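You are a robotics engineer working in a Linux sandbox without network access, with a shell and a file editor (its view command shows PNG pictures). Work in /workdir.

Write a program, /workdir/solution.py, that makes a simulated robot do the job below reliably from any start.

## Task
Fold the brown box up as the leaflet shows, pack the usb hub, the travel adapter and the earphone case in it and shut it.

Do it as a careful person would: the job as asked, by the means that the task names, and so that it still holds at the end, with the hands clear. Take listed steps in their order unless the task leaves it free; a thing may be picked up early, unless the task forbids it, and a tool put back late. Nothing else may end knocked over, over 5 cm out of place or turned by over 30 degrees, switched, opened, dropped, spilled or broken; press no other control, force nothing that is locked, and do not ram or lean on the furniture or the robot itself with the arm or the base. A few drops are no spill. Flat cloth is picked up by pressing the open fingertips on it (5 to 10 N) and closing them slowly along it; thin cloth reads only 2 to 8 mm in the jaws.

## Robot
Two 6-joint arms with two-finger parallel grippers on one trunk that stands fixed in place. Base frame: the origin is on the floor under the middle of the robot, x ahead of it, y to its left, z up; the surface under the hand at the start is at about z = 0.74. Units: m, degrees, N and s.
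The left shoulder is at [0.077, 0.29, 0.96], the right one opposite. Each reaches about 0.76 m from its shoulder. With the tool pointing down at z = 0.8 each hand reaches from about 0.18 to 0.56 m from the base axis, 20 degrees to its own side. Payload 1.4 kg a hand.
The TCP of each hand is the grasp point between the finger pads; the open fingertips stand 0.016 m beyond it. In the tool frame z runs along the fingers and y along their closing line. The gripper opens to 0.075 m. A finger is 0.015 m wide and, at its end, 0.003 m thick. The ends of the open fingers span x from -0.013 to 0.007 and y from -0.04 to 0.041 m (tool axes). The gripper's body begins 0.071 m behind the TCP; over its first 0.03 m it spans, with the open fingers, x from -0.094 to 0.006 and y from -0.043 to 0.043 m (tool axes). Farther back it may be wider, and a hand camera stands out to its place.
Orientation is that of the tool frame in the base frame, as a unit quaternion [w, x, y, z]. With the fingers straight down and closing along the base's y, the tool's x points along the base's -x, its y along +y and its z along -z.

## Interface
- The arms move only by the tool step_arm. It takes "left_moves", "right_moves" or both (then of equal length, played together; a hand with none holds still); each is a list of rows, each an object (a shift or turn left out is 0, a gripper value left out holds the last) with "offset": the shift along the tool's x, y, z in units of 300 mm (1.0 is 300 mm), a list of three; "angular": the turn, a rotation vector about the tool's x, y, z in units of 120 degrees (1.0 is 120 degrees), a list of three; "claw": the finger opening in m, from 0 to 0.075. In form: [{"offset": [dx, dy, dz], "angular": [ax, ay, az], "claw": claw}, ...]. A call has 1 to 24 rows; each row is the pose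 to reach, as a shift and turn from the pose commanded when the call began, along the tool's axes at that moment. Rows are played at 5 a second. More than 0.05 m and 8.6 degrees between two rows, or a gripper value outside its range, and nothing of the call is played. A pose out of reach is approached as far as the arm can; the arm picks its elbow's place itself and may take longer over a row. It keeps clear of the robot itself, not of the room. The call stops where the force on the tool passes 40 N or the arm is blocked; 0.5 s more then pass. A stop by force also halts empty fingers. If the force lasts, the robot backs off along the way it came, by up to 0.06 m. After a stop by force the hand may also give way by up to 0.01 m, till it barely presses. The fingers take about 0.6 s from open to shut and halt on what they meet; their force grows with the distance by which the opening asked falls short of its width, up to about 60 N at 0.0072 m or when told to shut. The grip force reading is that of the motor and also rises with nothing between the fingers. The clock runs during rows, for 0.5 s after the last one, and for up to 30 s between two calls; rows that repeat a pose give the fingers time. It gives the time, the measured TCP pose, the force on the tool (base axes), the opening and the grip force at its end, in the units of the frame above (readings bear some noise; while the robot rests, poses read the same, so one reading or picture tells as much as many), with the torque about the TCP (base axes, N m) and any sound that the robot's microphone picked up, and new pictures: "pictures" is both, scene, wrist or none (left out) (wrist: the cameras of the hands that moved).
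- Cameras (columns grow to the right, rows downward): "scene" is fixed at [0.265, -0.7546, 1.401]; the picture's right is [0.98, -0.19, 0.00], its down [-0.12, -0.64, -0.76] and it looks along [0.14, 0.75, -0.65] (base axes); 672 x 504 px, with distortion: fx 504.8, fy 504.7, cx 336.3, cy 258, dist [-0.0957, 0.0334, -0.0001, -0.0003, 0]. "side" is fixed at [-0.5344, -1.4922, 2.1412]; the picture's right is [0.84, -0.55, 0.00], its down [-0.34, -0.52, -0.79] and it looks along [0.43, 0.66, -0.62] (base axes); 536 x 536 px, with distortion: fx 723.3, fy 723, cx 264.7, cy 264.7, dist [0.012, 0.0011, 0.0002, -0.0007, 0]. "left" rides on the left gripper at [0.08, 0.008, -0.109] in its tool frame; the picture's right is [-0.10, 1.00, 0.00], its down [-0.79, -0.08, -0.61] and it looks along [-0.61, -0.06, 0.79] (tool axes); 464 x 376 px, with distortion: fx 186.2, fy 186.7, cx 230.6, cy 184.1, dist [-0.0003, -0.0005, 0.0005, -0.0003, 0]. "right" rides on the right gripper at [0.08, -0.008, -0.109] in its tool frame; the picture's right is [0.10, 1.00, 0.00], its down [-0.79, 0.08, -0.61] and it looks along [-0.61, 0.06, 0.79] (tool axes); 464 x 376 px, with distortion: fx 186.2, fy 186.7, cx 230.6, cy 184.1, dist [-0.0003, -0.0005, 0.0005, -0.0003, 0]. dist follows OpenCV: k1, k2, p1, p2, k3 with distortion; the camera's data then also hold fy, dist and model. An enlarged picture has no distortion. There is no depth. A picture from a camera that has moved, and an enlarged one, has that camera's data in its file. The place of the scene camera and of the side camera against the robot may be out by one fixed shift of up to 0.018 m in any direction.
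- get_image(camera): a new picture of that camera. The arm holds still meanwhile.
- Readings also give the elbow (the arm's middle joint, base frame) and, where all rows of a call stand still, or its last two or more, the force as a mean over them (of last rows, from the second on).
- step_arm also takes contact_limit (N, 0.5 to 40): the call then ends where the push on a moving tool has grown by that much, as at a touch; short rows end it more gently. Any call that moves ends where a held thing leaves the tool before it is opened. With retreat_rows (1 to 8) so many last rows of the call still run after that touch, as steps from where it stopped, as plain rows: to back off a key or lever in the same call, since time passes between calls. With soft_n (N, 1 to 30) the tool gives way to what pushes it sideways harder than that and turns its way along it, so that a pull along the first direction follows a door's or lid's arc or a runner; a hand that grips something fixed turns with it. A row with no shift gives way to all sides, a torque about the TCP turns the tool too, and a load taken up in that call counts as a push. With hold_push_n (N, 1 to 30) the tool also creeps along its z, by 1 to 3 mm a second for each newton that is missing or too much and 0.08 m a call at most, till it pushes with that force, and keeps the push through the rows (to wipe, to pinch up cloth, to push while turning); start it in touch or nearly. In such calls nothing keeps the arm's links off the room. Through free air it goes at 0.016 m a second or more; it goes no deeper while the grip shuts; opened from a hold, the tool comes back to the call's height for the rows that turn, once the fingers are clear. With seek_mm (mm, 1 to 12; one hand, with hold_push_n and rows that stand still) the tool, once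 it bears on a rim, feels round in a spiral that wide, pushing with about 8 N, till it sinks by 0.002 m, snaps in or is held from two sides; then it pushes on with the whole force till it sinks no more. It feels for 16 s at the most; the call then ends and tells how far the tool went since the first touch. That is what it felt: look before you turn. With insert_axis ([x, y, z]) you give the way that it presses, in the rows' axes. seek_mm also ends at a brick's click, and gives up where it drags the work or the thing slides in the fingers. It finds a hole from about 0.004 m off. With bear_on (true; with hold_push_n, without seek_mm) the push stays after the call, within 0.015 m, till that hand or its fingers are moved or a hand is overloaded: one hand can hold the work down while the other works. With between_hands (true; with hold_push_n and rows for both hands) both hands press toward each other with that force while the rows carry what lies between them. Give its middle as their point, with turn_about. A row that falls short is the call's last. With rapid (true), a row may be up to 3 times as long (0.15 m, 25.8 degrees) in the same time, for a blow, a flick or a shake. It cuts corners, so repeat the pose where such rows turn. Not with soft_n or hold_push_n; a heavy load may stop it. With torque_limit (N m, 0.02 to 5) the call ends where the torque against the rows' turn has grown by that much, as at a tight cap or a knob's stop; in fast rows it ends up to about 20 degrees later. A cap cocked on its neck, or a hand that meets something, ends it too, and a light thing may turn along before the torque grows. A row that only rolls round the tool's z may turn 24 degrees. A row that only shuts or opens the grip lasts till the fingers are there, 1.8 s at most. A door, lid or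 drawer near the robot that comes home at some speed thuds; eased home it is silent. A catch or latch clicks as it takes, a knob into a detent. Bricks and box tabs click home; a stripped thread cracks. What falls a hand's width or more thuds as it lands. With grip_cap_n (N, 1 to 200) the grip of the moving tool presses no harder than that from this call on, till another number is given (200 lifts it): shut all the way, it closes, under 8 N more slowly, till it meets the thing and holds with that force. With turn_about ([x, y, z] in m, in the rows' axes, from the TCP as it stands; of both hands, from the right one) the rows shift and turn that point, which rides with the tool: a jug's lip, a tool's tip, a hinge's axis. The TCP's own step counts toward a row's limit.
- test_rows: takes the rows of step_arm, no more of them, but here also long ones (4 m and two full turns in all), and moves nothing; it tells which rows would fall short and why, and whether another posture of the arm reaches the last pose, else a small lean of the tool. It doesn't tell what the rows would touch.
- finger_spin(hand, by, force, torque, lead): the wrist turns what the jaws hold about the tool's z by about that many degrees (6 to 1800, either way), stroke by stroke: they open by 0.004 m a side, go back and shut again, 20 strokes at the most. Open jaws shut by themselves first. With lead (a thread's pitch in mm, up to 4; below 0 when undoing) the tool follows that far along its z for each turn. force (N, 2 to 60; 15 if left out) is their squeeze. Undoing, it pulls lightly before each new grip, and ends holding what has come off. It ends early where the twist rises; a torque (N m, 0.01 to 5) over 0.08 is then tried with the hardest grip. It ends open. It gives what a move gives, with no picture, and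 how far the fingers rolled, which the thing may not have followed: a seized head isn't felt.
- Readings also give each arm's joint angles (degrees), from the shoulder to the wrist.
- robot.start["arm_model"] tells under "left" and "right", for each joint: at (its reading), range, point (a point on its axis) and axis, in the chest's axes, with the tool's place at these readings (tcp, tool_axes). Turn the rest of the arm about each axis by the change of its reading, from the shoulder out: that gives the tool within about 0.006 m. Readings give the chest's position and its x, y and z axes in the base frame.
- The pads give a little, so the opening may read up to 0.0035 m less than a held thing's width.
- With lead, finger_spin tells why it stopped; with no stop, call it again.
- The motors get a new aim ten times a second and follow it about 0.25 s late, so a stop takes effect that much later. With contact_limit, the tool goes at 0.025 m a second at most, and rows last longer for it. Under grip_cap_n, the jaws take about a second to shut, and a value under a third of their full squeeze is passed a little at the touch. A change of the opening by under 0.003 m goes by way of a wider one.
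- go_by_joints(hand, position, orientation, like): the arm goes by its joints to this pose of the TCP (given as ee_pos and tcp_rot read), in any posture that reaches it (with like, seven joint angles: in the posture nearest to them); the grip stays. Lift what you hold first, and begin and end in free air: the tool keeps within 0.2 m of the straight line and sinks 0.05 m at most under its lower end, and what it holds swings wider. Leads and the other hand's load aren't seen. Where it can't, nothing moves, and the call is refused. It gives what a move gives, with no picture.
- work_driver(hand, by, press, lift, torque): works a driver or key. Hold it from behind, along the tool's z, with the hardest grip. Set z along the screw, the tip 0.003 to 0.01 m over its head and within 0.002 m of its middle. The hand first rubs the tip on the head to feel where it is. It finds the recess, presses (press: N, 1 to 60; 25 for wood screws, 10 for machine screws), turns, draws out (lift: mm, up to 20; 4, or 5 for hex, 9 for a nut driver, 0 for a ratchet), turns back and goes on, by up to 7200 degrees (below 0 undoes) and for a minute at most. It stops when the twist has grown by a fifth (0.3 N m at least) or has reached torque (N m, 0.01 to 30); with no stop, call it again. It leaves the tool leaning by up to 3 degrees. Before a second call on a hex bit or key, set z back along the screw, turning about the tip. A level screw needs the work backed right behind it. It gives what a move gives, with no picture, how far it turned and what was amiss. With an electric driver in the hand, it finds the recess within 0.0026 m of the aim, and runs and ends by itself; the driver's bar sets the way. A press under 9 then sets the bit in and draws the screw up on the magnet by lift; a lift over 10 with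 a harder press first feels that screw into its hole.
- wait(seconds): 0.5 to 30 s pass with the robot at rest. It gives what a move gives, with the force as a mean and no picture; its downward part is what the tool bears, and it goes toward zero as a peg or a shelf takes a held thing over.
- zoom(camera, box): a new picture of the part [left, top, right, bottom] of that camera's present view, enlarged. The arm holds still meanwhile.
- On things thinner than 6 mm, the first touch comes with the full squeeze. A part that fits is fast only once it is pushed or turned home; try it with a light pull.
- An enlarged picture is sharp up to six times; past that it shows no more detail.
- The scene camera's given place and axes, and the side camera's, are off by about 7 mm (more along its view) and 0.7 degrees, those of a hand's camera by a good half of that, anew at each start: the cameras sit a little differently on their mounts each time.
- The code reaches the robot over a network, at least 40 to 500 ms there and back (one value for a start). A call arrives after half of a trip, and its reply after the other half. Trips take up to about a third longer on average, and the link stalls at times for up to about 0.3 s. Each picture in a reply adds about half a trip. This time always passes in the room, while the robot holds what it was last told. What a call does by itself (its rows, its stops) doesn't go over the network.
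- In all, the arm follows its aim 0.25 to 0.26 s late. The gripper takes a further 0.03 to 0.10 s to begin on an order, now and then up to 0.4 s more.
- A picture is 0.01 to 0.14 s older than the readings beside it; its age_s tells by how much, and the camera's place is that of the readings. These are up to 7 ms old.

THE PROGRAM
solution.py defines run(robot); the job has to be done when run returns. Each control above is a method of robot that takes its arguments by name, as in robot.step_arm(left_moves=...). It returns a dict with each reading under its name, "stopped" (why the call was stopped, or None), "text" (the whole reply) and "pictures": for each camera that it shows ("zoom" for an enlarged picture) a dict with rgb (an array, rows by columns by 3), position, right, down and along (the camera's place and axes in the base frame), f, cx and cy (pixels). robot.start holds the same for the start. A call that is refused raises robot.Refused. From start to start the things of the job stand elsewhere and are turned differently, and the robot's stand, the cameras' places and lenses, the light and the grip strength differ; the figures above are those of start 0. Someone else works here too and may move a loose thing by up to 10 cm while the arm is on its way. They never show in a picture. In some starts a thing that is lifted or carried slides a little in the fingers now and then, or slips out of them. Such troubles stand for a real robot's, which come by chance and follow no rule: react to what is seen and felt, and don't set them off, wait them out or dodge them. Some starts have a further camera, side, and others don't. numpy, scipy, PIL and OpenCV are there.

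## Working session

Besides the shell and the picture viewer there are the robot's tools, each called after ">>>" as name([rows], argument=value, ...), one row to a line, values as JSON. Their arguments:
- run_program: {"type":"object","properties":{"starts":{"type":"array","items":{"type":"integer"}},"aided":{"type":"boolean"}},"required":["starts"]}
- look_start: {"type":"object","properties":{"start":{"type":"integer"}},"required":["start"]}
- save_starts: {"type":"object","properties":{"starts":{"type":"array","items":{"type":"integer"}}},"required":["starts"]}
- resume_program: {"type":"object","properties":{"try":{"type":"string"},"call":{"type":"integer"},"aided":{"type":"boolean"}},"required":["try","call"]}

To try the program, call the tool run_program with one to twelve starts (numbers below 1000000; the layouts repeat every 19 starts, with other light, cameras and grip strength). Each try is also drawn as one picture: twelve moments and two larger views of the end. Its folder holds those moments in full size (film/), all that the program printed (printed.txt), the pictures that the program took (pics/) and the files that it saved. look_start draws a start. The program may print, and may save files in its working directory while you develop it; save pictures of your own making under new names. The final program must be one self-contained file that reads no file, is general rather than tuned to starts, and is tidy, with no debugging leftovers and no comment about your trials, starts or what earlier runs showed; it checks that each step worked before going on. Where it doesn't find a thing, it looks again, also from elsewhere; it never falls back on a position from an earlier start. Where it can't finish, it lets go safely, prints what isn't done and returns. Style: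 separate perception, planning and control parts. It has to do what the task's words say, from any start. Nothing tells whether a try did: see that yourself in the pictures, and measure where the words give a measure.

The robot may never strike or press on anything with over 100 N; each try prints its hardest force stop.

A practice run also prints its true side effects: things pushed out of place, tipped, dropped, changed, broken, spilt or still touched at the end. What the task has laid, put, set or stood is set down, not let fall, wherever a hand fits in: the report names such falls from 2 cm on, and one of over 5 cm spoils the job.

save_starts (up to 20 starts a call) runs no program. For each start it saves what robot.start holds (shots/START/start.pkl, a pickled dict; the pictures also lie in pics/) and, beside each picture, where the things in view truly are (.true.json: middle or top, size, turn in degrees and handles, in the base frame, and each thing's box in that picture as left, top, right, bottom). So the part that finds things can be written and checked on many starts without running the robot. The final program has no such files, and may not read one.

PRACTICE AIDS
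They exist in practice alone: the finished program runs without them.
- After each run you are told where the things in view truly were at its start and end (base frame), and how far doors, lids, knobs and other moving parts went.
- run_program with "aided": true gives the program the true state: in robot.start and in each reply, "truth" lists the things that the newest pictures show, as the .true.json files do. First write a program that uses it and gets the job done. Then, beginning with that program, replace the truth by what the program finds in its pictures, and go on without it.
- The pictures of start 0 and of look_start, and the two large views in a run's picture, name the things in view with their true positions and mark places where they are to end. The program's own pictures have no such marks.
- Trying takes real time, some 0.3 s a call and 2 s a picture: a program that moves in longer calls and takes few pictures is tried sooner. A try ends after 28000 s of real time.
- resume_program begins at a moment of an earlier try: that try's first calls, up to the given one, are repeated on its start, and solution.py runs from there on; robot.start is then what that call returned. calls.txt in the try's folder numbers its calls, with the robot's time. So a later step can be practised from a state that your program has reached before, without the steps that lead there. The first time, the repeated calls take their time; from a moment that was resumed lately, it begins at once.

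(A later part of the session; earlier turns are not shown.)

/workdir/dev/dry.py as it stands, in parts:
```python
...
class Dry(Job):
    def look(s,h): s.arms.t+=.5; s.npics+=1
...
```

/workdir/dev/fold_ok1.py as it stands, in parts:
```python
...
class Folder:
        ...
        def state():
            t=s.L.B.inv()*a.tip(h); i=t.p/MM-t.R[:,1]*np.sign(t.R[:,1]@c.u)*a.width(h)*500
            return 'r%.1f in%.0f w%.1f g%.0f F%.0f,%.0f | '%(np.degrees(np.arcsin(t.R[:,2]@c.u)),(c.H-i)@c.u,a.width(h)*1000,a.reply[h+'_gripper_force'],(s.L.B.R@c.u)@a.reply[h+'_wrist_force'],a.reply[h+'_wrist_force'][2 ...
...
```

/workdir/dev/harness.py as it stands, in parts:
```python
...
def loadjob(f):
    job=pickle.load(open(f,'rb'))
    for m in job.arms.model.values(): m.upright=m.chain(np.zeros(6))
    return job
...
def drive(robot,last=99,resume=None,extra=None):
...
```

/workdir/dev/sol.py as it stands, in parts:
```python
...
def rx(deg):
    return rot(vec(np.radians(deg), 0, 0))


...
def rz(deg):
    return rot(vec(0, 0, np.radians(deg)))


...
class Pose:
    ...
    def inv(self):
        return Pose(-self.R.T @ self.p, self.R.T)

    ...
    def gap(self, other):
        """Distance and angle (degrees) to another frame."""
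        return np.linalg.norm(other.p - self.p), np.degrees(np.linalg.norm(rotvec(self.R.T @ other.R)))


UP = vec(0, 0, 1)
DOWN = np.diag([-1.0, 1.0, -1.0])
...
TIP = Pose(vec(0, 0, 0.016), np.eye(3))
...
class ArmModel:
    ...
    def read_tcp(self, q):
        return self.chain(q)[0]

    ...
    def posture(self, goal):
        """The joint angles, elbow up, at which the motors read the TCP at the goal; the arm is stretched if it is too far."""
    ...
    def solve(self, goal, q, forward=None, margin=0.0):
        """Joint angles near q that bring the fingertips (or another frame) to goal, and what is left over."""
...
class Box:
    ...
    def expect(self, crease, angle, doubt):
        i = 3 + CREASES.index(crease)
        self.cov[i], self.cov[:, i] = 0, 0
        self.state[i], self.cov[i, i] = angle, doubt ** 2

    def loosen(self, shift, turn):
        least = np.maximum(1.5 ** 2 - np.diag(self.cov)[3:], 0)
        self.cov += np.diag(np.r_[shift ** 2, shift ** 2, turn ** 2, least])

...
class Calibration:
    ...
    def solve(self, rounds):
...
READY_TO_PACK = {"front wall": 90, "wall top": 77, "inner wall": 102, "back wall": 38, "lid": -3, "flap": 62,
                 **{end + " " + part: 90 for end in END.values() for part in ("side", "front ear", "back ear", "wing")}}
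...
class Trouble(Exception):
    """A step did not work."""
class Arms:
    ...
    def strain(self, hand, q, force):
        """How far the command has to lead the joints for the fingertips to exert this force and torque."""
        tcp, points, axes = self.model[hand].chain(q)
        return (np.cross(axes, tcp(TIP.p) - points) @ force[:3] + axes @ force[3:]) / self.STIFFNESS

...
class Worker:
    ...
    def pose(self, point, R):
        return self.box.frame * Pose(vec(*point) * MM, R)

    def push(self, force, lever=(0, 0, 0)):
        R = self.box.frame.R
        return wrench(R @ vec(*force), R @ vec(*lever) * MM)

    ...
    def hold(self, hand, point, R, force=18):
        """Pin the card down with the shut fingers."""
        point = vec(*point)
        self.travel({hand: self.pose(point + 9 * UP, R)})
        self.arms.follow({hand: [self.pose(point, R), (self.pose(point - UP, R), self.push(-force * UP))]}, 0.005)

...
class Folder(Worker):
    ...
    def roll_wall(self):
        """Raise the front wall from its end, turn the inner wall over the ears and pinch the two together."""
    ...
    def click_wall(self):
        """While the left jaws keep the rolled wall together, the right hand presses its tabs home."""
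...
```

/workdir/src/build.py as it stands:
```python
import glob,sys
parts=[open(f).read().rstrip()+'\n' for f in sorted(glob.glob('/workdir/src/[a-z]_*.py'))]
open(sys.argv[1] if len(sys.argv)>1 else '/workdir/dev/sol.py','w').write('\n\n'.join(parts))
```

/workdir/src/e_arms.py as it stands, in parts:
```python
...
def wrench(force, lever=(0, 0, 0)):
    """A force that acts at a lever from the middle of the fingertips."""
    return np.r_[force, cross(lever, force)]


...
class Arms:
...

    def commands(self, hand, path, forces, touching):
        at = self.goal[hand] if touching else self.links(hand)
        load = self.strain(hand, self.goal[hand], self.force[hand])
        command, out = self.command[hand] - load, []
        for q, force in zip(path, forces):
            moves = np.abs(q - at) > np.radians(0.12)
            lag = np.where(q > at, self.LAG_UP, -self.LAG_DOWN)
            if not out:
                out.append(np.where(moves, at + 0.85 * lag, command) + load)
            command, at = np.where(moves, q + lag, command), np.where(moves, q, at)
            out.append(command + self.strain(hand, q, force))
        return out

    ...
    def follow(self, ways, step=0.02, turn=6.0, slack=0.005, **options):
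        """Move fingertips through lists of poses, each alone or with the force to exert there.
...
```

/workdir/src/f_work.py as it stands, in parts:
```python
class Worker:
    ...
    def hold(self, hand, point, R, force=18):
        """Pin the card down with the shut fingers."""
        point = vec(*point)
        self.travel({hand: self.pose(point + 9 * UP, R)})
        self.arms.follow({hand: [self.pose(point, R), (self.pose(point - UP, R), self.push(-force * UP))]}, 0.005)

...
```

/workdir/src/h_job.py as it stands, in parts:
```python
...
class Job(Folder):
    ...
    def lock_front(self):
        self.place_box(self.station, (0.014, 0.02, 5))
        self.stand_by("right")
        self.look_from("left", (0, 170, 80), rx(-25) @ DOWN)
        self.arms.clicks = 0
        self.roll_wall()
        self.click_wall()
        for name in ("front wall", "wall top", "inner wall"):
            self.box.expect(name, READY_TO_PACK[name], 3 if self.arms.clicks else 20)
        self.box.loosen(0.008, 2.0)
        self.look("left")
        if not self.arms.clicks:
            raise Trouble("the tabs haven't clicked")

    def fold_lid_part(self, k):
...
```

```bash
cd /workdir; for r in 051 052 057 058 060; do echo == $r; cut -c1-250 runs/${r}_start0/printed.txt | head -7; done
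```

```text
== 051
[185] edge: l [ -3.9 187.2   1.8] e[-3.9 -0.8 -1.2] F[ 2  5 -1] w0.0 box [0.396, 0.037, 0.741] 3 tilt 0 Rs=75 Ls=81 Rfe=75 Lfe=86 Rbe=86 Lbe=90 top=2 in=14
[187] up: l [ -4.8 126.4  57.1] e[-4.8  6.4 -2.9] F[-1  3 -1] w0.0 box [0.396, 0.037, 0.741] 3 tilt 0 Rs=75 Ls=81 Rfe=75 Lfe=86 Rbe=86 Lbe=90 fw=23 top=18 in=72
[190] over: l [-4.4 76.9 66.4] e[-4.4 -5.9 13.9] F[-4  3  7] w33.8 box [0.396, 0.037, 0.741] 3 tilt 0 Rs=75 Ls=81 Rfe=87 Lfe=88 Rbe=86 Lbe=90 fw=83 top=10 in=57
[192] 205: l [-3.5 65.7 62.3] e[ -3.5 -12.8  22.7] F[-4  2 13] w33.8 box [0.396, 0.037, 0.741] 3 tilt 0 Rs=75 Ls=80 Rfe=102 Lfe=110 Rbe=86 Lbe=90 fw=93 top=11 in=58
[194] 228: l [-3.3 66.9 58.7] e[ -3.3 -11.5  29.1] F[-4  3 16] w26.9 box [0.396, 0.037, 0.741] 3 tilt 0 Rs=76 Ls=79 Rfe=107 Lfe=119 Rbe=86 Lbe=90 fw=94 top=13 in=64
[196] 250: l [-2.2 68.6 57.9] e[ -2.2 -11.4  37.9] F[-4  4 21] w18.1 box [0.396, 0.037, 0.741] 3 tilt 0 Rs=76 Ls=78 Rfe=109 Lfe=117 Rbe=86 Lbe=90 fw=95 top=15 in=66
[198] shut: l [-0.7 73.7 58.3] e[-0.7 -9.3 38.3] F[ 0  0 15] w0.0 box [0.396, 0.037, 0.741] 3 tilt 0 Rs=77 Ls=77 Rfe=111 Lfe=110 Rbe=86 Lbe=90 fw=94 top=16 in=66
== 052
[185] edge: l [ -3.7 187.8   0.4] e[-3.7 -0.2 -2.6] F[2 4 0] w0.0 box [0.396, 0.037, 0.741] 3 tilt 0 Rs=75 Ls=81 Rfe=75 Lfe=86 Rbe=86 Lbe=90 top=2 in=13
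[187] up: l [ -4.7 127.3  56.6] e[-4.7  7.3 -3.4] F[-1  3 -1] w0.0 box [0.396, 0.037, 0.741] 3 tilt 0 Rs=75 Ls=81 Rfe=75 Lfe=86 Rbe=86 Lbe=90 fw=22 top=17 in=72
[190] 170: l [-4.6 76.9 55.7] e[-4.6 -5.9  4.7] F[-4  1  2] w48.5 box [0.396, 0.037, 0.741] 3 tilt 0 Rs=75 Ls=81 Rfe=91 Lfe=88 Rbe=86 Lbe=90 fw=85 top=13 in=66
[192] 190: l [-4.  69.7 54.3] e[-4.  -7.3 10.1] F[-4  1  6] w39.9 box [0.396, 0.037, 0.741] 3 tilt 0 Rs=76 Ls=81 Rfe=100 Lfe=92 Rbe=86 Lbe=90 fw=91 top=12 in=68
[194] 210: l [-4.1 69.6 53.1] e[-4.1 -7.6 16.4] F[-4  3 10] w33.8 box [0.396, 0.037, 0.741] 3 tilt 0 Rs=77 Ls=80 Rfe=104 Lfe=111 Rbe=86 Lbe=90 fw=93 top=13 in=70
Traceback (most recent call last):
  File "/workdir/dev/dbg.py", line 66, in run
== 057
[73.  71.3] [ 0.5 -0.7]
[265] 69: l [-2.9 93.6 58.7] e[-2.9 -3.2  1.7] F[2 2 1] w48.3 box [0.391, 0.057, 0.741] -2 tilt 0 Rs=86 Ls=85 Rfe=87 Lfe=86 Rbe=82 Lbe=83 fw=70 top=12 in=73
[61.4 67. ] [ 1.  -1.6]
[267] 64: l [-2.8 82.8 55.7] e[-2.8 -3.6  2.6] F[-2  2  3] w48.3 box [0.391, 0.057, 0.741] -2 tilt 0 Rs=86 Ls=84 Rfe=88 Lfe=88 Rbe=82 Lbe=83 fw=79 top=12 in=74
[55.1 57.2] [ 1.4 -1.7]
[269] 57: l [-2.4 76.5 48.4] e[-2.4 -2.8  0. ] F[-3  0  3] w46.2 box [0.391, 0.057, 0.741] -2 tilt 0 Rs=86 Ls=84 Rfe=89 Lfe=89 Rbe=82 Lbe=83 fw=84 top=12 in=85
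[58.  49.4] [ 1.1 -1.2]
== 058
  MSG 269 stopped in row 4 (left hand): the held thing left the tool; the commanded pose is now the measured one
     ~^^^^^^^^^^^
  File "/workdir/dev/exp.py", line 30, in run
    front2(F)
    ~~~~~~^^^
  File "/workdir/dev/exp.py", line 11, in front2
    a.follow({h:[A(y,z,lean,w,f)]},step=0.004,turn=3,claw={h:w*MM})
== 060
[273] shut: l [-1.6 82.5 24.7] e[-1.6 -0.5  3.7] F[-3  1  6] w8.0 r [ -5.1 -57.5   0.1] e[-5.1 -1.5 -1.9] F[ 0 -1 24] w0.0 box [0.391, 0.057, 0.741] -2 tilt 0 Rs=88 Ls=88 Rfe=90 Lfe=90 Rbe=82 Lbe=83 fw=91 top=57 in=123
[276] leant: l [-1.4 81.1 26. ] e[-1.4 -1.4 -0. ] F[-4  2  0] w13.4 r [ -5.1 -57.4   0.1] e[-5.1 -1.4 -1.9] F[ 0 -2 26] w0.0 box [0.391, 0.057, 0.741] -2 tilt 0 Rs=88 Ls=88 Rfe=90 Lfe=90 Rbe=82 Lbe=83 fw=90 top=47 in=122
[278] light: l [-1.2 82.4 26. ] e[-1.2 -0.6  0. ] F[-4  2  1] w10.5 r [ -5.1 -57.4   0.2] e[-5.1 -1.4 -1.8] F[ 0 -2 25] w0.0 box [0.392, 0.057, 0.741] -2 tilt 0 Rs=88 Ls=88 Rfe=90 Lfe=90 Rbe=82 Lbe=83 fw=90 top=52 in=122
[284] over: l [ 0.4 83.8 26.4] e[0.4 0.8 0.4] F[-3  0  0] w10.1 r [-62.9  85.7  67.7] e[-0.9 -0.4 -0.3] F[-2 -2  2] w0.0 box [0.393, 0.059, 0.742] -3 tilt 0 Rs=88 Ls=88 Rfe=90 Lfe=90 Rbe=82 Lbe=83 fw=90 top=55 in=121
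MARK over 284
[286] 5: r [-61.8  85.1  55.7] e[ 0.2 -0.8  1.7] F[-2 -2  6] w0.0 box [0.393, 0.06, 0.742] -3 tilt 0 Rs=88 Ls=88 Rfe=90 Lfe=90 Rbe=82 Lbe=83 fw=90 top=56 in=120
[288] 10: r [-61.9  85.3  54.4] e[ 0.1 -0.7  0.4] F[-2 -4 12] w0.0 box [0.393, 0.06, 0.742] -3 tilt 0 Rs=88 Ls=88 Rfe=90 Lfe=90 Rbe=82 Lbe=83 fw=90 top=58 in=120 bw=-1
```

```bash
cd /workdir; cat dev/dry.py; cat dev/geo.py
```

```text
import sys,glob
from harness import *
import geo
class DryArms(Arms):
    def links(s,h): return s.goal[h]
    def width(s,h): return s.w[h]
    def settle(s,*a,**k): pass
    def wait(s,t): s.t+=t
    def anchor(s): pass
    def claws(s,claw,cap):
        for h,w in (claw or {}).items(): s.w[h]=max(w,s.held) if cap and cap<100 else w
    def grip(s,h,w,rows=4,**o): s.claws({h:w},o.get('grip_cap_n')); s.t+=rows/5+.8; s.calls+=1
    def play(s,paths,forces,rest=1,touching=(),claw=None,**o):
        s.claws(claw,o.get('grip_cap_n')); n=max(map(len,paths.values())); s.t+=(n+1+rest)/5+.8; s.calls+=1; s.clicks+=any(f[-1][2]<-18 for f in forces.values())*2
        fr=[f for f in traceback.extract_stack() if 'sol.py' in f.filename and f.name not in('follow','attempt')]; where='/'.join(f.name for f in fr[-3:])+':%d'%fr[-1].lineno
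        for i in range(n):
            q={h:paths[h][min(i,len(paths[h])-1)] if h in paths else s.goal[h] for h in HANDS}
            c=geo.clearance(s.model,q,s.w); old=s.worst.get(where,np.full(4,999.)); s.worst[where]=np.minimum(old,c)
        for h in paths:
            j=np.degrees(np.abs(np.diff([s.goal[h]]+paths[h],axis=0)).max())
            if j>24: print('   JUMP',where,h,round(j))
            s.goal[h],s.force[h]=paths[h][-1],forces[h][-1]
class Dry(Job):
    def look(s,h): s.arms.t+=.5; s.npics+=1
    def picture(s,h): s.npics+=1
    def bite(s,h,c,*a): s.arms.held=(c.length+9)*MM; r=Job.bite(s,h,c,*a); s.arms.held=.003; return r
    def sweep(s,h,c,R,top): return Job.sweep(s,h,c,R,top)+4
    def move_item(s,item,m):
        g=m.grasp; R=(item.frame*g.pose).R; way=carry(item,m,Relief(s.table,s.box,[i for i in s.items if i is not item],.01)); loc=np.degrees(np.arcsin(g.pose.R[2,1]))
        s.moves.append('%s:%s h%.0f l%.0f t%.0f r%.0f->%s z%.0f'%(item.name[0],g.hand[0],heading(R),np.degrees(np.arccos(-R[2,2])),(heading(g.pose.R)+45)%90-45,loc,'box' if m.foot else '%.2f,%.2f'%tuple(m.goal[:2]),max(p.p[2] for p in way)*1000-740))
        s.arms.held=g.width; Job.move_item(s,item,m); s.arms.held=.003
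    def find(s,item): pass
    def attempt(s,a): a()
    def let_go(s): raise
sol.confirm_item=lambda *a:True
class Cal:
    def learn(s,*a): return None
def dry(job,steps=None,y=None,limit=(22,18,12,12)):
    job.__class__=Dry; a=job.arms; a.__class__=DryArms; a.w={h:0. for h in HANDS}; a.held=.003; a.t=0; a.calls=0; a.worst={}; job.npics=0; job.moves=[]; job.calibration=Cal()
    a.reply={**a.reply,'left_gripper_force':9,'right_gripper_force':9}
    if y is not None: job.station[1]=y; job.planner=Planner(a.model,job.table,job.items,job.station)
    S=job.steps(); t0=time.time()
    for i in steps or range(1,len(S)):
        if i=='ready': job.box=copy.deepcopy(job.planner.ready); continue
        try: S[i][1]()
        except Trouble as e: print('  TROUBLE',S[i][0],e,[f'{f.name}:{f.lineno}' for f in traceback.extract_tb(e.__traceback__)][-5:])
        for k,c in a.worst.items():
            if (c<limit).any(): print('   close',S[i][0],k,c.astype(int))
        a.worst={}
    print(' y %.3f'%job.station[1],'t %.0f calls %d pics %d cpu %.0f'%(a.t,a.calls,job.npics,time.time()-t0),' | '.join(job.moves))
if __name__=='__main__':
    for y in map(float,sys.argv[1:]): dry(loadjob(glob.glob('/workdir/runs/087_start0/at_*.pkl')[0]),y=y)
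from core import *
import pickle
SP=np.array([(0,0,0,-5,7,1,1),(0,-10,0,-28,13,1,1),(0,-35,6,-50,14,1,1),(0,-65,8,-60,12,1,1),(0,-92,8,-63,10,1,1),(0,-5,10,-62,17,1,1),(0,-10,30,-88,20,1,0),(0,0,0,-120,32,0,0),(0,0,0,-160,32,0,0),(0,55,0,-125,8,0,0),(0,90,0,-130,17,0,0),(0,-45,0,-100,20,0,0),
 (1,0,0,0,33,0,0),(1,0,0,36,33,0,0),(2,0,0,0,45,0,0),(2,35,0,0,35,0,0),(3,0,0,0,45,0,0),(3,-60,0,0,35,0,0),(3,-120,0,0,35,0,0)],float)
_m=SP[:,5]>0
REAL=(np.r_[SP[:,0],SP[_m,0]].astype(int),np.r_[SP[:,1:4],SP[_m,1:4]*[1,-1,1]],np.r_[SP[:,4],SP[_m,4]],np.r_[SP[:,6],-SP[_m,6]])
*FIT,BODY=pickle.load(open('/workdir/dev/spheres.pkl','rb'))
def frames(m,q):
    tcp,p,a=m.chain(q); u=unit(p[3]-p[2])
    return [tcp*TIP,Pose(p[5],np.c_[a[4],cross(a[5],a[4]),a[5]]),Pose(p[4],np.c_[a[4],a[3],cross(a[4],a[3])]),Pose(p[3],np.c_[u,a[3],cross(u,a[3])])]
def balls(F,w,S):
    l,C,r,j=S; C=C+np.outer(j*w*500,vec(0,1,0))
    return np.array([F[k].p*1000+F[k].R@c for k,c in zip(l,C)]),r
def clearance(M,q,w):
    """real gap, fitted gap, body gap left, right (mm)"""
    F={h:frames(M[h],q[h]) for h in HANDS}; o=[]
    for S in (REAL,FIT):
        (a,r),(b,_)=[balls(F[h],w[h],S) for h in HANDS]
        o.append((np.linalg.norm(a[:,None]-b[None],axis=-1)-r[:,None]-r[None]).min())
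    for c in (a,b):
        dx=c[:,0]-BODY[0]; dz=np.maximum(BODY[1]-c[:,2],c[:,2]-BODY[2])
        o.append((np.where((dx>0)&(dz>0),np.hypot(dx,dz),np.maximum(dx,dz))-r).min())
    return np.array(o)
_s=pickle.load(open('/workdir/shots/0/start.pkl','rb'))
M0={h:ArmModel(_s['arm_model'][h],vec(0,0,.96)) for h in HANDS}
def check(B,l,r,wl=0,wr=0):
    q={};s=''
    for h,p in zip(HANDS,(l,r)):
        q[h],e=M0[h].solve(B*Pose(vec(*p[:3])*MM,p[3]),HOME_JOINTS,margin=0.05)
        s+=f"{h[0]} {np.degrees(q[h]).astype(int)}{' MISS %.0f'%(e*1000) if e>1e-3 else ''} "
    return s+str(clearance(M0,q,{'left':wl,'right':wr}).astype(int))
def worst(B,ls,rs,wl=0,wr=0):
    """least gaps over lists of poses; misses"""
    Q={};miss=0
    for h,ps in zip(HANDS,(ls,rs)):
        Q[h]=[]
        for p in ps:
            q,e=M0[h].solve(B*Pose(vec(*p[:3])*MM,p[3]),HOME_JOINTS,margin=0.05); Q[h].append(q); miss=max(miss,e)
    n=max(len(ls),len(rs))
    c=np.min([clearance(M0,{h:Q[h][min(i,len(Q[h])-1)] for h in HANDS},{'left':wl,'right':wr}) for i in range(n)],0)
    return f"{c.astype(int)}{' MISS %.0f'%(miss*1000) if miss>1e-3 else ''}"
```

```bash
cd /workdir; python - <<'E'
import re
def sub(f,a,b,n=1):
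    s=open(f).read(); assert s.count(a)>=1,(f,a); open(f,'w').write(s.replace(a,b,n))
sub('src/h_job.py','''        self.arms.clicks = 0
        self.roll_wall()
        self.click_wall()
        for name in ("front wall", "wall top", "inner wall"):
            self.box.expect(name, READY_TO_PACK[name], 3 if self.arms.clicks else 20)
        self.box.loosen(0.008, 2.0)
        self.look("left")
        if not self.arms.clicks:
            raise Trouble("the tabs haven't clicked")
''','''        self.hold("right", (0, -56, 3), rx(35) @ rz(90) @ DOWN)
        self.arms.clicks = 0
        self.roll_wall()
        self.click_wall()
        for name in ("front wall", "wall top", "inner wall"):
            self.box.expect(name, READY_TO_PACK[name], 3 if self.arms.clicks else 20)
        self.box.loosen(0.008, 2.0)
        self.look("left")
        if not self.arms.clicks:
            raise Trouble("the tabs haven't clicked")
''')
E
cat > dev/ed.py <<'E'
def sub(f,a,b,n=1):
    f='/workdir/src/'+f if '/' not in f else f
    s=open(f).read(); assert s.count(a)>=1,(f,a); open(f,'w').write(s.replace(a,b,n))
E
python src/build.py; cd dev; timeout -s INT 200 python -u dry.py 0.02 0.08; cat > exp.py <<'E'
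from harness import *
def run(robot): drive(robot,resume='/workdir/runs/088_start0/at_353.pkl')
E
```

```text
   close lock the front wall lock_front/click_wall/travel:1253 [ 15  27 171 106]
   close lock the front wall lock_front/click_wall:1615 [ 16  43 171 104]
   close lock the front wall lock_front/click_wall:1620 [ 18  39 171 104]
   close lock the front wall lock_front/click_wall:1623 [ 15  39 171 104]
 y 0.020 t 1011 calls 360 pics 69 cpu 5 u:l h-33 l25 t0 r0->0.50,0.30 z20 | t:l h-82 l39 t0 r0->0.38,0.30 z25 | e:r h85 l10 t0 r0->box z22 | e:l h0 l10 t0 r0->0.28,0.31 z22 | u:l h-0 l0 t0 r0->box z73 | t:l h-0 l0 t0 r0->box z73 | e:l h-60 l0 t0 r0->box z73
   close lock the front wall lock_front/click_wall/travel:1253 [ 16  28 171 104]
   close lock the front wall lock_front/click_wall:1615 [ 15  44 171 102]
   close lock the front wall lock_front/click_wall:1620 [ 17  40 171 103]
   close lock the front wall lock_front/click_wall:1623 [ 14  41 171 102]
   close raise the back wall raise_back_wall/raise_back:1645 [ 26  15 134  82]
 y 0.080 t 998 calls 355 pics 67 cpu 9 u:l h-33 l25 t0 r0->0.61,0.26 z20 | t:l h-82 l39 t0 r0->0.59,0.18 z22 | e:r h85 l10 t0 r0->0.48,-0.40 z19 | u:l h-0 l25 t0 r0->box z76 | t:l h-0 l25 t0 r0->box z76 | e:r h-20 l10 t0 r0->box z185
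```

>>> resume_program(try="088_start0", call=353, aided=true)

```text
start 0: the program ran to its end; ended at 1013 s after 141 calls; force stops 1, the hardest at 40 N; side effects: none; picture: runs/089_start0/film.png
truly, at the start (base frame, m): brown box middle [0.357, -0.037, 0.741], turned 174.0 degrees; usb hub middle [0.577, 0.141, 0.749], turned -31.0 degrees; brown box inside top [0.357, -0.039, 0.743], turned 174.0 degrees; travel adapter middle [0.551, -0.027, 0.754], turned 99.0 degrees; earphone case middle [0.551, -0.166, 0.752], turned 84.0 degrees; brown box right front ear middle [0.262, 0.085, 0.741], turned to -0.0 degrees (shut 90.0, open 0.0); brown box back wall middle [0.346, -0.149, 0.741], turned to -0.0 degrees (shut 90.0, open 0.0); brown box inner wall middle [0.374, 0.131, 0.741], turned to -0.0 degrees (shut 90.0, open 0.0); brown box wall top middle [0.371, 0.103, 0.741], turned to -0.0 degrees (shut 90.0, open 0.0); brown box right back ear middle [0.239, -0.138, 0.741], turned to 0.0 degrees (shut 90.0, open 0.0); brown box front wall middle [0.368, 0.074, 0.741], turned to -0.0 degrees (shut 90.0, open 0.0); brown box lid middle [0.335, -0.256, 0.741], turned to 0.0 degrees (shut 90.0, open 0.0); brown box right lid wing middle [0.238, -0.249, 0.741], turned to 0.0 degrees (shut 90.0, open 0.0); brown box right side middle [0.25, -0.027, 0.741], turned to -0.0 degrees (shut 90.0, open 0.0); brown box left back ear middle [0.452, -0.159, 0.741], turned to 0.0 degrees (shut 90.0, open 0.0); brown box left lid wing middle [0.431, -0.269, 0.741], turned to 0.0 degrees (shut 90.0, open 0.0)
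truly, at the end (base frame, m): brown box middle [0.396, 0.035, 0.742], turned 179.0 degrees; usb hub middle [0.5, 0.304, 0.749], turned 0.0 degrees; brown box inside top [0.396, 0.033, 0.743], turned 179.0 degrees; travel adapter middle [0.369, 0.304, 0.754], turned -178.0 degrees; earphone case middle [0.28, 0.323, 0.752], turned 80.0 degrees; brown box lid flap middle [0.389, -0.287, 0.742], turned to 0.5 degrees (shut 90.0, open 0.0); brown box right lid wing middle [0.297, -0.186, 0.75], turned to 25.6 degrees (shut 90.0, open 0.0); brown box lid middle [0.392, -0.184, 0.741], turned to 0.0 degrees (shut 90.0, open 0.0); brown box wall top middle [0.398, 0.118, 0.793], turned to 79.4 degrees (shut 90.0, open 0.0); brown box right front ear middle [0.345, 0.119, 0.768], turned to 89.6 degrees (shut 90.0, open 0.0); brown box front wall middle [0.398, 0.122, 0.767], turned to 89.5 degrees (shut 90.0, open 0.0); brown box inner wall middle [0.398, 0.115, 0.769], turned to 99.7 degrees (shut 90.0, open 0.0); brown box left lid wing middle [0.488, -0.19, 0.742], turned to 0.4 degrees (shut 90.0, open 0.0); brown box left front ear middle [0.45, 0.117, 0.768], turned to 89.6 degrees (shut 90.0, open 0.0); door lever middle [0.089, 0.514, 1.021], turned to -0.0 degrees (shut 0.0, open 40.0); brown box right back ear middle [0.341, -0.046, 0.768], turned to 92.1 degrees (shut 90.0, open 0.0)
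truly, parts that move: brown box right front ear turns from 90 (shut) to 0 (open) degrees: -0 at the start, -27.3 to 147.4 on the way, 89.6 at the end; brown box back wall turns from 90 (shut) to 0 (open) degrees: -0 at the start, -1.5 to 0.3 on the way, -0 at the end; brown box inner wall turns from 90 (shut) to 0 (open) degrees: -0 at the start, -0 to 133.1 on the way, 99.7 at the end; brown box wall top turns from 90 (shut) to 0 (open) degrees: -0 at the start, -0 to 81.1 on the way, 79.4 at the end; brown box right back ear turns from 90 (shut) to 0 (open) degrees: 0 at the start, -27.2 to 159.5 on the way, 92.1 at the end; brown box front wall turns from 90 (shut) to 0 (open) degrees: -0 at the start, -0.2 to 90.6 on the way, 89.5 at the end; brown box lid turns from 90 (shut) to 0 (open) degrees: 0 at the start, -0.4 to 0.2 on the way, 0 at the end; brown box right lid wing turns from 90 (shut) to 0 (open) degrees: 0 at the start, 0 to 52.7 on the way, 25.6 at the end
FAILED fold the near wing Trouble('stopped in row 11 (left hand): the arm was blocked; the commanded pose is now the measured
```

```bash
cd /workdir; cut -c1-200 runs/089_start0/log.txt
```

```text
[353 715] STEP 10 lock the front wall real 0 cpu 1
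[353 715]  drag [395.  20.   0.]
[359 728]  look l 394 20 -0.4 (401 20 0) Nbe=87 Fbe=89 in=11(13) a131/0.90
[364 736]  look l 395 19 -0.3 (401 20 0) Nbe=87(92) a206/0.94
[391 796]   MSG stopped in row 10 (left hand): the held thing left the tool; the commanded pose is now the measured one
[395 801]   MSG heard: click, click
[399 810]  look l 396 23 -1.4 (402 24 -1) Ns=89(89) Fs=90(89) Nfe=87(90) Ffe=84(90) Fbe=89(90) fw=91(90) top=77(80) in=102(100) a168/0.93
[399 810] STEP 11 fold the near wing real 150 cpu 1
[405 822]  look r 394 22 -1.4 (402 24 -1) Fs=90 Ffe=84 in=102 a115/0.97
[412 841]  bite near wing behind 13.0 (5.899999999999999, False)
[413 841]  look r 393 23 -1.4 (401 24 -1) a116/0.95
[420 860]  bite near wing behind 15.5 (9.199999999999996, False)
[421 860]  look r 391 22 -1.7 (399 25 -1) a111/0.97
[428 878]  bite near wing behind 14.8 (7.499999999999993, False)
[429 878]  look r 390 23 -1.8 (398 25 -2) Ns=89(89) a114/0.96
[436 897]  bite near wing behind 15.8 (9.199999999999996, False)
[437 897]  look r 391 24 -1.7 (398 26 -1) Nw=14(15) a112/0.95
[445 918]  bite near wing behind 15.1 (6.899999999999999, True)
[446 918]  look r 391 26 -1.0 (399 27 -1) Nw=25(26) a115/0.95
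[448 920]  look r 393 26 -1.3 (399 27 -1) Fs=91 Nbe=87(92) a161/0.83
[451 930]   MSG stopped in row 11 (left hand): the arm was blocked; the commanded pose is now the measured one
[453 932]  LET GO  line 1161, in send <-  line 1169, in play <-  line 1194, in follow <-  line 1284, in hold sol.Trouble: stopped in row 11 (left hand): the arm was blocked; the commanded pose is now 
[463 951]  look r 392 28 -1.1 (398 30 -1) Fs=91 a123/0.96
[465 954]  look r 392 28 -1.3 (398 30 -1) Fs=91 a161/0.80
[468 963]   MSG stopped in row 11 (left hand): the arm was blocked; the commanded pose is now the measured one
[470 965]  LET GO  line 1161, in send <-  line 1169, in play <-  line 1194, in follow <-  line 1284, in hold sol.Trouble: stopped in row 11 (left hand): the arm was blocked; the commanded pose is now 
[480 985]  look r 391 31 -1.4 (397 33 -1) Fs=91 a126/0.97
[482 987]  look r 390 31 -1.4 (397 33 -1) Fs=91 Nfe=87(90) a162/0.82
[485 996]   MSG stopped in row 11 (left hand): the arm was blocked; the commanded pose is now the measured one
[487 998] FAILED lf.push(-force * UP))]}, 0.005)
    ~~~~~~~~~~~~~~~~^^^^^^^^^^^^^^^^^^^^^^^^^^^^^^^^^^^^^^^^^^^^^^^^^^^^^^^^^^^^^^^^^^^^^^^^^^^^^^^^^^^^^^^^^^
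  File "/workdir/dev/sol.py", line 1194, in follow
    self.play({h: p[1:] for h, p in paths.items()}, forces, **options)
    ~~~~~~~~~^^^^^^^^^^^^^^^^^^^^^^^^^^^^^^^^^^^^^^^^^^^^^^^^^^^^^^^^^
  File "/workdir/dev/sol.py", line 1169, in play
    self.send([{h: c[min(i, len(c) - 1)] for h, c in todo.items()}
    ~~~~~~~~~^^^^^^^^^^^^^^^^^^^^^^^^^^^^^^^^^^^^^^^^^^^^^^^^^^^^^
               for i in range(max(map(len, todo.values())) + rest)], **options)
               ^^^^^^^^^^^^^^^^^^^^^^^^^^^^^^^^^^^^^^^^^^^^^^^^^^^^^^^^^^^^^^^^
  File "/workdir/dev/sol.py", line 1161, in send
    raise Trouble(reply["stopped"] or "a pose is out of reach")
sol.Trouble: stopped in row 11 (left hand): the arm was blocked; the commanded pose is now the measured one
```

```bash
cd /workdir/dev; ls ../runs/089_start0/*.pkl; cat > t.py <<'E'
from harness import *
job=loadjob('/workdir/runs/089_start0/at_399.pkl'); a=job.arms
def off(h,by,p,R,f):
    job.box.state[:3]=(0.392,by,-1)
    q,m=a.model[h].solve(job.pose(p,R),a.model[h].posture(job.pose(p,R)*TIP.inv()))
    s=a.strain(h,q,job.push(-f*UP)); M=a.model[h]
    print(h,by,p,f,'q',np.degrees(q),'strain',np.degrees(s),'gap %.0f mm %.1f deg'%(M.read_tcp(q).gap(M.read_tcp(q+s))[0]*1000,M.read_tcp(q).gap(M.read_tcp(q+s))[1]), 'torque',s*a.STIFFNESS)
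off('left',.027,(0,-190,3),rx(-42)@DOWN,20)
off('left',.058,(0,-190,3),rx(-42)@DOWN,20)
off('left',.027,(0,-190,3),rx(-42)@DOWN,15)
off('right',.02,(0,-56,3),rx(35)@rz(90)@DOWN,18)
off('left',.02,(0,83,53),rx(-57)@DOWN,16)
off('left',.02,(-20,5,3),rx(-43)@rz(-90)@DOWN,14)
off('right',.02,(-62,84,53),rx(45)@rz(-45)@DOWN,23)
off('left',.02,(70,40,3),rz(-90)@DOWN,22)
off('left',.027,(0,-170,3),rx(-30)@rz(-90)@DOWN,18)
E
python t.py; grep -h "blocked" ../runs/*/printed.txt | cut -c1-150 | sort | uniq -c | sort -rn | head
```

```text
../runs/089_start0/at_399.pkl
../runs/089_start0/end.pkl
left 0.027 (0, -190, 3) 20 q [41.6 64.2 70.6 13.8 58.4 49.2] strain [ 0.   7.7  4.3  9.8 12.1 -3.5] gap 149 mm 23.9 deg torque [ 0.  10.8  6.   1.7  2.1 -0.6]
left 0.058 (0, -190, 3) 20 q [38.9 60.3 78.7 11.  57.  46.5] strain [ 0.   7.4  4.1  9.  12.5 -3.5] gap 138 mm 22.8 deg torque [ 0.  10.3  5.7  1.6  2.2 -0.6]
left 0.027 (0, -190, 3) 15 q [41.6 64.2 70.6 13.8 58.4 49.2] strain [ 0.   5.8  3.2  7.4  9.1 -2.6] gap 112 mm 17.9 deg torque [ 0.   8.1  4.5  1.3  1.6 -0.5]
right 0.02 (0, -56, 3) 18 q [ 30.3  38.1 110.8   9.4  58.5 -55.6] strain [0.  5.3 3.2 7.1 6.2 0.1] gap 92 mm 16.8 deg torque [0.  7.4 4.4 1.2 1.1 0. ]
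left 0.02 (0, 83, 53) 16 q [  5.9  44.4 105.9  21.3  32.5   9.2] strain [ 0.   3.9  1.8 -1.7 14.3 -3.4] gap 69 mm 14.5 deg torque [ 0.   5.4  2.5 -0.3  2.5 -0.6]
left 0.02 (-20, 5, 3) 14 q [ 29.3  37.1 117.8   0.6  52.1 -53.6] strain [0.  3.9 2.3 6.1 6.1 0. ] gap 73 mm 13.8 deg torque [0.  5.5 3.3 1.1 1.1 0. ]
right 0.02 (-62, 84, 53) 23 q [ 39.9  41.3 113.   -9.6  55.5  93.9] strain [ 0.   7.5  4.6 15.5 15.  -3.2] gap 158 mm 30.2 deg torque [ 0.  10.4  6.4  2.7  2.6 -0.6]
left 0.02 (70, 40, 3) 22 q [ 34.5  63.6  57.6  58.5  88.7 -56.7] strain [ 0.   7.2  3.4 -2.9 -4.1 -0. ] gap 80 mm 8.7 deg torque [ 0.  10.   4.8 -0.5 -0.7 -0. ]
left 0.027 (0, -170, 3) 18 q [ 48.9  60.9  64.7  30.3  69.2 -37.9] strain [ 0.   6.9  3.9  7.4  3.7 -0. ] gap 118 mm 18.7 deg torque [ 0.   9.7  5.5  1.3  0.6 -0. ]
      1 core.Trouble: stopped in row 8 (right hand): the arm was blocked (hand on something outside); the commanded pose is now the measured one
      1 core.Trouble: stopped in row 7 (right hand): the arm was blocked; the commanded pose is now the measured one
      1 core.Trouble: stopped in row 12 (right hand): the arm was blocked (hand on the other arm); the commanded pose is now the measured one
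      1 FAILED fold the near wing Trouble('stopped in row 11 (left hand): the arm was blocked; the commanded pose is now the measured 
      1   MSG 295 stopped in row 8 (right hand): the arm was blocked (hand on something outside); the commanded pose is now the measured one
      1   MSG 286 stopped in row 12 (right hand): the arm was blocked (hand on the other arm); the commanded pose is now the measured one
      1   MSG 282 stopped in row 7 (right hand): the arm was blocked; the commanded pose is now the measured one
```

View /workdir/runs/089_start0/film.png

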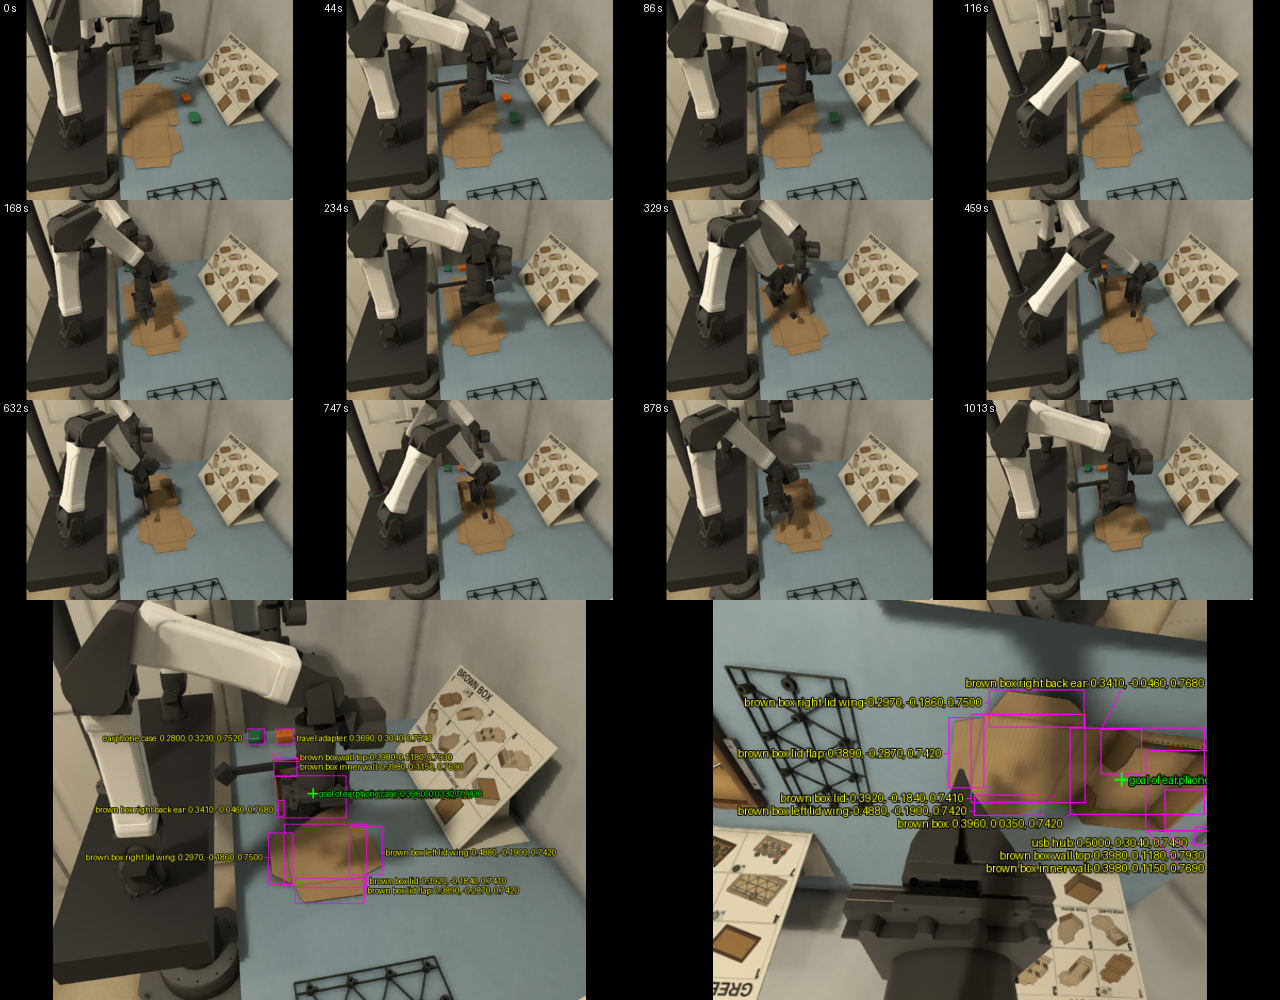

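```bash
cd /workdir; python - <<'E'
import sys; sys.path.insert(0,'dev')
from ed import sub
sub('e_arms.py','''    def commands(self''','''    def firmest(self, hand):
        """The hardest push down that the soft joints give here before the arm counts as blocked."""
        q, model = self.goal[hand], self.model[hand]
        return 0.125 / model.read_tcp(q).gap(model.read_tcp(q + self.strain(hand, q, wrench(-UP))))[0]

    def commands(self''')
sub('f_work.py','''        self.arms.follow({hand: [self.pose(point, R), (self.pose(point - UP''','''        force = min(force, self.arms.firmest(hand))
        self.arms.follow({hand: [self.pose(point, R), (self.pose(point - UP''')
E
python src/build.py; cat > dev/exp.py <<'E'
from harness import *
def run(robot): drive(robot,resume='/workdir/runs/089_start0/at_399.pkl')
E
```

```text
(no output)
```

>>> resume_program(try="089_start0", call=399, aided=true)

```text
start 0: the program ran to its end; ended at 1365 s after 271 calls; force stops 0; side effects: none; picture: runs/090_start0/film.png
truly, at the start (base frame, m): brown box middle [0.357, -0.037, 0.741], turned 174.0 degrees; usb hub middle [0.577, 0.141, 0.749], turned -31.0 degrees; brown box inside top [0.357, -0.039, 0.743], turned 174.0 degrees; travel adapter middle [0.551, -0.027, 0.754], turned 99.0 degrees; earphone case middle [0.551, -0.166, 0.752], turned 84.0 degrees; brown box right front ear middle [0.262, 0.085, 0.741], turned to -0.0 degrees (shut 90.0, open 0.0); brown box back wall middle [0.346, -0.149, 0.741], turned to -0.0 degrees (shut 90.0, open 0.0); brown box inner wall middle [0.374, 0.131, 0.741], turned to -0.0 degrees (shut 90.0, open 0.0); brown box wall top middle [0.371, 0.103, 0.741], turned to -0.0 degrees (shut 90.0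, open 0.0); brown box right back ear middle [0.239, -0.138, 0.741], turned to 0.0 degrees (shut 90.0, open 0.0); brown box front wall middle [0.368, 0.074, 0.741], turned to -0.0 degrees (shut 90.0, open 0.0); brown box lid middle [0.335, -0.256, 0.741], turned to 0.0 degrees (shut 90.0, open 0.0); brown box right lid wing middle [0.238, -0.249, 0.741], turned to 0.0 degrees (shut 90.0, open 0.0); brown box right side middle [0.25, -0.027, 0.741], turned to -0.0 degrees (shut 90.0, open 0.0); brown box left back ear middle [0.452, -0.159, 0.741], turned to 0.0 degrees (shut 90.0, open 0.0); brown box left lid wing middle [0.431, -0.269, 0.741], turned to 0.0 degrees (shut 90.0, open 0.0)
truly, at the end (base frame, m): brown box middle [0.392, 0.034, 0.742], turned -180.0 degrees; usb hub middle [0.5, 0.304, 0.749], turned 0.0 degrees; brown box inside top [0.392, 0.033, 0.743], turned -180.0 degrees; travel adapter middle [0.369, 0.304, 0.754], turned -178.0 degrees; earphone case middle [0.28, 0.323, 0.752], turned 80.0 degrees; brown box lid flap middle [0.392, -0.279, 0.758], turned to 53.3 degrees (shut 90.0, open 0.0); brown box right lid wing middle [0.314, -0.188, 0.761], turned to 86.0 degrees (shut 90.0, open 0.0); brown box lid middle [0.392, -0.185, 0.741], turned to 0.0 degrees (shut 90.0, open 0.0); brown box wall top middle [0.392, 0.118, 0.793], turned to 78.9 degrees (shut 90.0, open 0.0); brown box right front ear middle [0.339, 0.118, 0.768], turned to 89.6 degrees (shut 90.0, open 0.0); brown box left lid wing middle [0.472, -0.188, 0.761], turned to 82.3 degrees (shut 90.0, open 0.0); brown box front wall middle [0.392, 0.121, 0.767], turned to 89.6 degrees (shut 90.0, open 0.0); brown box inner wall middle [0.392, 0.114, 0.769], turned to 100.2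 degrees (shut 90.0, open 0.0); brown box left front ear middle [0.445, 0.118, 0.768], turned to 89.6 degrees (shut 90.0, open 0.0); door lever middle [0.089, 0.514, 1.021], turned to -0.0 degrees (shut 0.0, open 40.0); brown box right back ear middle [0.338, -0.048, 0.768], turned to 91.4 degrees (shut 90.0, open 0.0)
truly, parts that move: brown box right front ear turns from 90 (shut) to 0 (open) degrees: -0 at the start, -0 to 90 on the way, 89.6 at the end; brown box back wall turns from 90 (shut) to 0 (open) degrees: -0 at the start, -1.5 to 0.2 on the way, -0 at the end; brown box inner wall turns from 90 (shut) to 0 (open) degrees: -0 at the start, -0 to 133.1 on the way, 100.2 at the end; brown box wall top turns from 90 (shut) to 0 (open) degrees: -0 at the start, -0 to 81.1 on the way, 78.9 at the end; brown box right back ear turns from 90 (shut) to 0 (open) degrees: 0 at the start, 0 to 92.5 on the way, 91.4 at the end; brown box front wall turns from 90 (shut) to 0 (open) degrees: -0 at the start, -0 to 90.6 on the way, 89.6 at the end; brown box lid turns from 90 (shut) to 0 (open) degrees: 0 at the start, -0.2 to 0.2 on the way, 0 at the end; brown box right lid wing turns from 90 (shut) to 0 (open) degrees: 0 at the start, 0 to 148.4 on the way, 86 at the end
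FAILED fold the flap Trouble('stopped in row 10 (left hand): the arm was blocked; the commanded pose is now the measured
```

```bash
cd /workdir; cut -c1-200 runs/090_start0/log.txt
```

```text
[399 810] STEP 11 fold the near wing real 0 cpu 1
[405 822]  look r 396 22 -1.4 (402 24 -1) Fs=90 Ffe=84 in=102 a119/0.97
[412 841]  bite near wing behind 13.0 (7.299999999999997, False)
[413 841]  look r 393 22 -1.5 (401 24 -1) a112/0.96
[420 859]  bite near wing behind 14.2 (7.699999999999996, False)
[421 859]  look r 392 22 -1.6 (400 24 -1) Nw=2(1) a108/0.94
[428 878]  bite near wing behind 15.0 (7.699999999999996, False)
[429 878]  look r 391 22 -1.9 (398 25 -1) Nw=3(2) a112/0.94
[436 897]  bite near wing behind 15.8 (8.600000000000001, False)
[437 897]  look r 392 23 -1.6 (399 26 -1) Ns=89(89) Nw=16(16) a114/0.95
[445 918]  bite near wing behind 15.7 (7.499999999999993, True)
[446 918]  look r 392 25 -0.9 (400 27 -1) Nw=26(26) a117/0.97
[448 921]  look r 394 25 -1.1 (400 27 -1) Nbe=87(92) a162/0.82
[451 930]   MSG stopped in row 10 (left hand): the arm was blocked; the commanded pose is now the measured one
[453 932]  LET GO  line 1166, in send <-  line 1174, in play <-  line 1199, in follow <-  line 1290, in hold sol.Trouble: stopped in row 10 (left hand): the arm was blocked; the commanded pose is now 
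[463 952]  look r 393 27 -1.3 (399 29 -1) Fs=91 a122/0.97
[465 954]  look r 392 27 -1.4 (399 29 -1) a163/0.81
[480 989]  sweep near wing top 146 felt 152
[483 992]  look r 393 27 -0.8 (397 28 0) Fs=91(89) Nfe=87 fw=91 in=102(100) Nw=88(86) a78/0.47
[483 992] STEP 12 fold the far wing real 263 cpu 4
[488 1003]  look r 393 27 -0.2 (397 28 0) Ns=90 Nfe=87(90) fw=91(90) in=102 Nw=86(86) a125/0.99
[495 1021]  bite far wing behind 13.0 (10.699999999999996, False)
[496 1021]  look r 389 28 -0.5 (396 28 0) Fw=3(8) a120/0.94
[504 1042]  bite far wing behind 10.8 (10.899999999999999, True)
[505 1042]  look r 385 29 -1.7 (392 30 -2) Fw=12(18) a130/0.99
[513 1063]  bite far wing behind 10.8 (8.600000000000001, True)
[514 1063]  look r 380 30 -2.9 (387 32 -3) Fw=22(25) a130/0.97
[516 1066]  look r 382 30 -3.1 (387 32 -3) Ns=91 Fs=91(89) a148/0.67
[531 1100]  sweep far wing top 146 felt 150
[534 1103]  look r 381 31 -3.3 (388 31 -3) Ns=91(89) Nfe=87 fw=91 in=102(100) Fw=87(85) a80/0.47
[537 1106]  look r 380 31 -3.5 (388 31 -3) Nbe=87(92) a132/0.61
[548 1130]  sweep far wing top 153 felt 153
[551 1133]  look r 381 32 -3.4 (388 31 -3) Fw=92(90) a79/0.46
[551 1133] STEP 13 fold the flap real 470 cpu 7
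[551 1133]  drag [395.  20.   0.]
[558 1151]  look l 404 13 -1.3 (412 14 -1) Ns=89(89) Nfe=87(90) Ffe=84(90) Nbe=87 fw=91(90) Nw=87 a218/0.99
[562 1157]  look r 406 13 -1.0 (412 14 -1) Ns=89 Fs=90 Ffe=84 Nbe=87(92) Fbe=89(90) in=102 Nw=87(86) a121/0.95
[569 1177]  bite flap behind 13.0 (11.600000000000001, False)
[570 1177]  look r 406 19 -1.4 (415 19 -1) fw=91(90) Fw=91(84) flap=11(14) a129/0.97
[578 1199]  bite flap behind 10.5 (8.399999999999999, True)
[579 1199]  look r 406 19 -1.4 (415 19 -1) Fw=90(82) flap=24(25) a127/0.95
[581 1201]  look r 409 17 -1.7 (415 19 -1) Ns=89 a148/0.94
[591 1228]  sweep flap top 98 felt 100
[594 1231]  look r 407 18 -1.4 (415 18 -1) Ns=90(89) Fs=90(89) Nfe=87 fw=91 in=102(100) Nw=87(86) Fw=88(82) flap=53(51) a99/0.61
[597 1234]  look r 409 17 -1.5 (415 18 -1) Nfe=87 a102/0.63
[601 1244]   MSG stopped in row 10 (left hand): the arm was blocked; the commanded pose is now the measured one
[603 1245]  LET GO  line 1166, in send <-  line 1174, in play <-  line 1199, in follow <-  line 1290, in hold sol.Trouble: stopped in row 10 (left hand): the arm was blocked; the commanded pose is now
[611 1259]  drag [395.  20.   0.]
[617 1272]  look l 387 26 -0.7 (394 27 0) Nfe=87(90) Ffe=84(90) Fbe=89 fw=91(90) top=75(79) Nw=86 Fw=86(82) a196/0.95
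[621 1279]  look r 388 26 -0.6 (394 27 0) Ns=89 Fs=90 Ffe=84 Fbe=89(90) in=102 Nw=87(86) flap=51(51) a118/0.94
[623 1281]  look r 387 26 -0.8 (394 27 0) Nfe=87(90) Fw=85(82) a148/0.95
[626 1290]   MSG stopped in row 10 (left hand): the arm was blocked; the commanded pose is now the measured one
[628 1292]  LET GO  line 1166, in send <-  line 1174, in play <-  line 1199, in follow <-  line 1290, in hold sol.Trouble: stopped in row 10 (left hand): the arm was blocked; the commanded pose is now
[639 1309]  look r 386 31 -0.0 (393 31 0) a112/0.93
[641 1311]  look r 386 31 -0.3 (393 31 0) in=102(100) a151/0.96
[650 1334]  sweep flap top 98 felt 100
[653 1337]  look r 385 32 -0.0 (393 31 0) Ns=90(89) Fs=90(89) Nfe=87 fw=91 flap=54(53) a100/0.61
[656 1340]  look r 387 31 -0.0 (393 31 0) a97/0.59
[660 1349]   MSG stopped in row 10 (left hand): the arm was blocked; the commanded pose is now the measured one
[662 1351] FAILED lf.push(-force * UP))]}, 0.005)
    ~~~~~~~~~~~~~~~~^^^^^^^^^^^^^^^^^^^^^^^^^^^^^^^^^^^^^^^^^^^^^^^^^^^^^^^^^^^^^^^^^^^^^^^^^^^^^^^^^^^^^^^^^^
  File "/workdir/dev/sol.py", line 1199, in follow
    self.play({h: p[1:] for h, p in paths.items()}, forces, **options)
    ~~~~~~~~~^^^^^^^^^^^^^^^^^^^^^^^^^^^^^^^^^^^^^^^^^^^^^^^^^^^^^^^^^
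  File "/workdir/dev/sol.py", line 1174, in play
    self.send([{h: c[min(i, len(c) - 1)] for h, c in todo.items()}
    ~~~~~~~~~^^^^^^^^^^^^^^^^^^^^^^^^^^^^^^^^^^^^^^^^^^^^^^^^^^^^^
               for i in range(max(map(len, todo.values())) + rest)], **options)
               ^^^^^^^^^^^^^^^^^^^^^^^^^^^^^^^^^^^^^^^^^^^^^^^^^^^^^^^^^^^^^^^^
  File "/workdir/dev/sol.py", line 1166, in send
    raise Trouble(reply["stopped"] or "a pose is out of reach")
sol.Trouble: stopped in row 10 (left hand): the arm was blocked; the commanded pose is now the measured one
```

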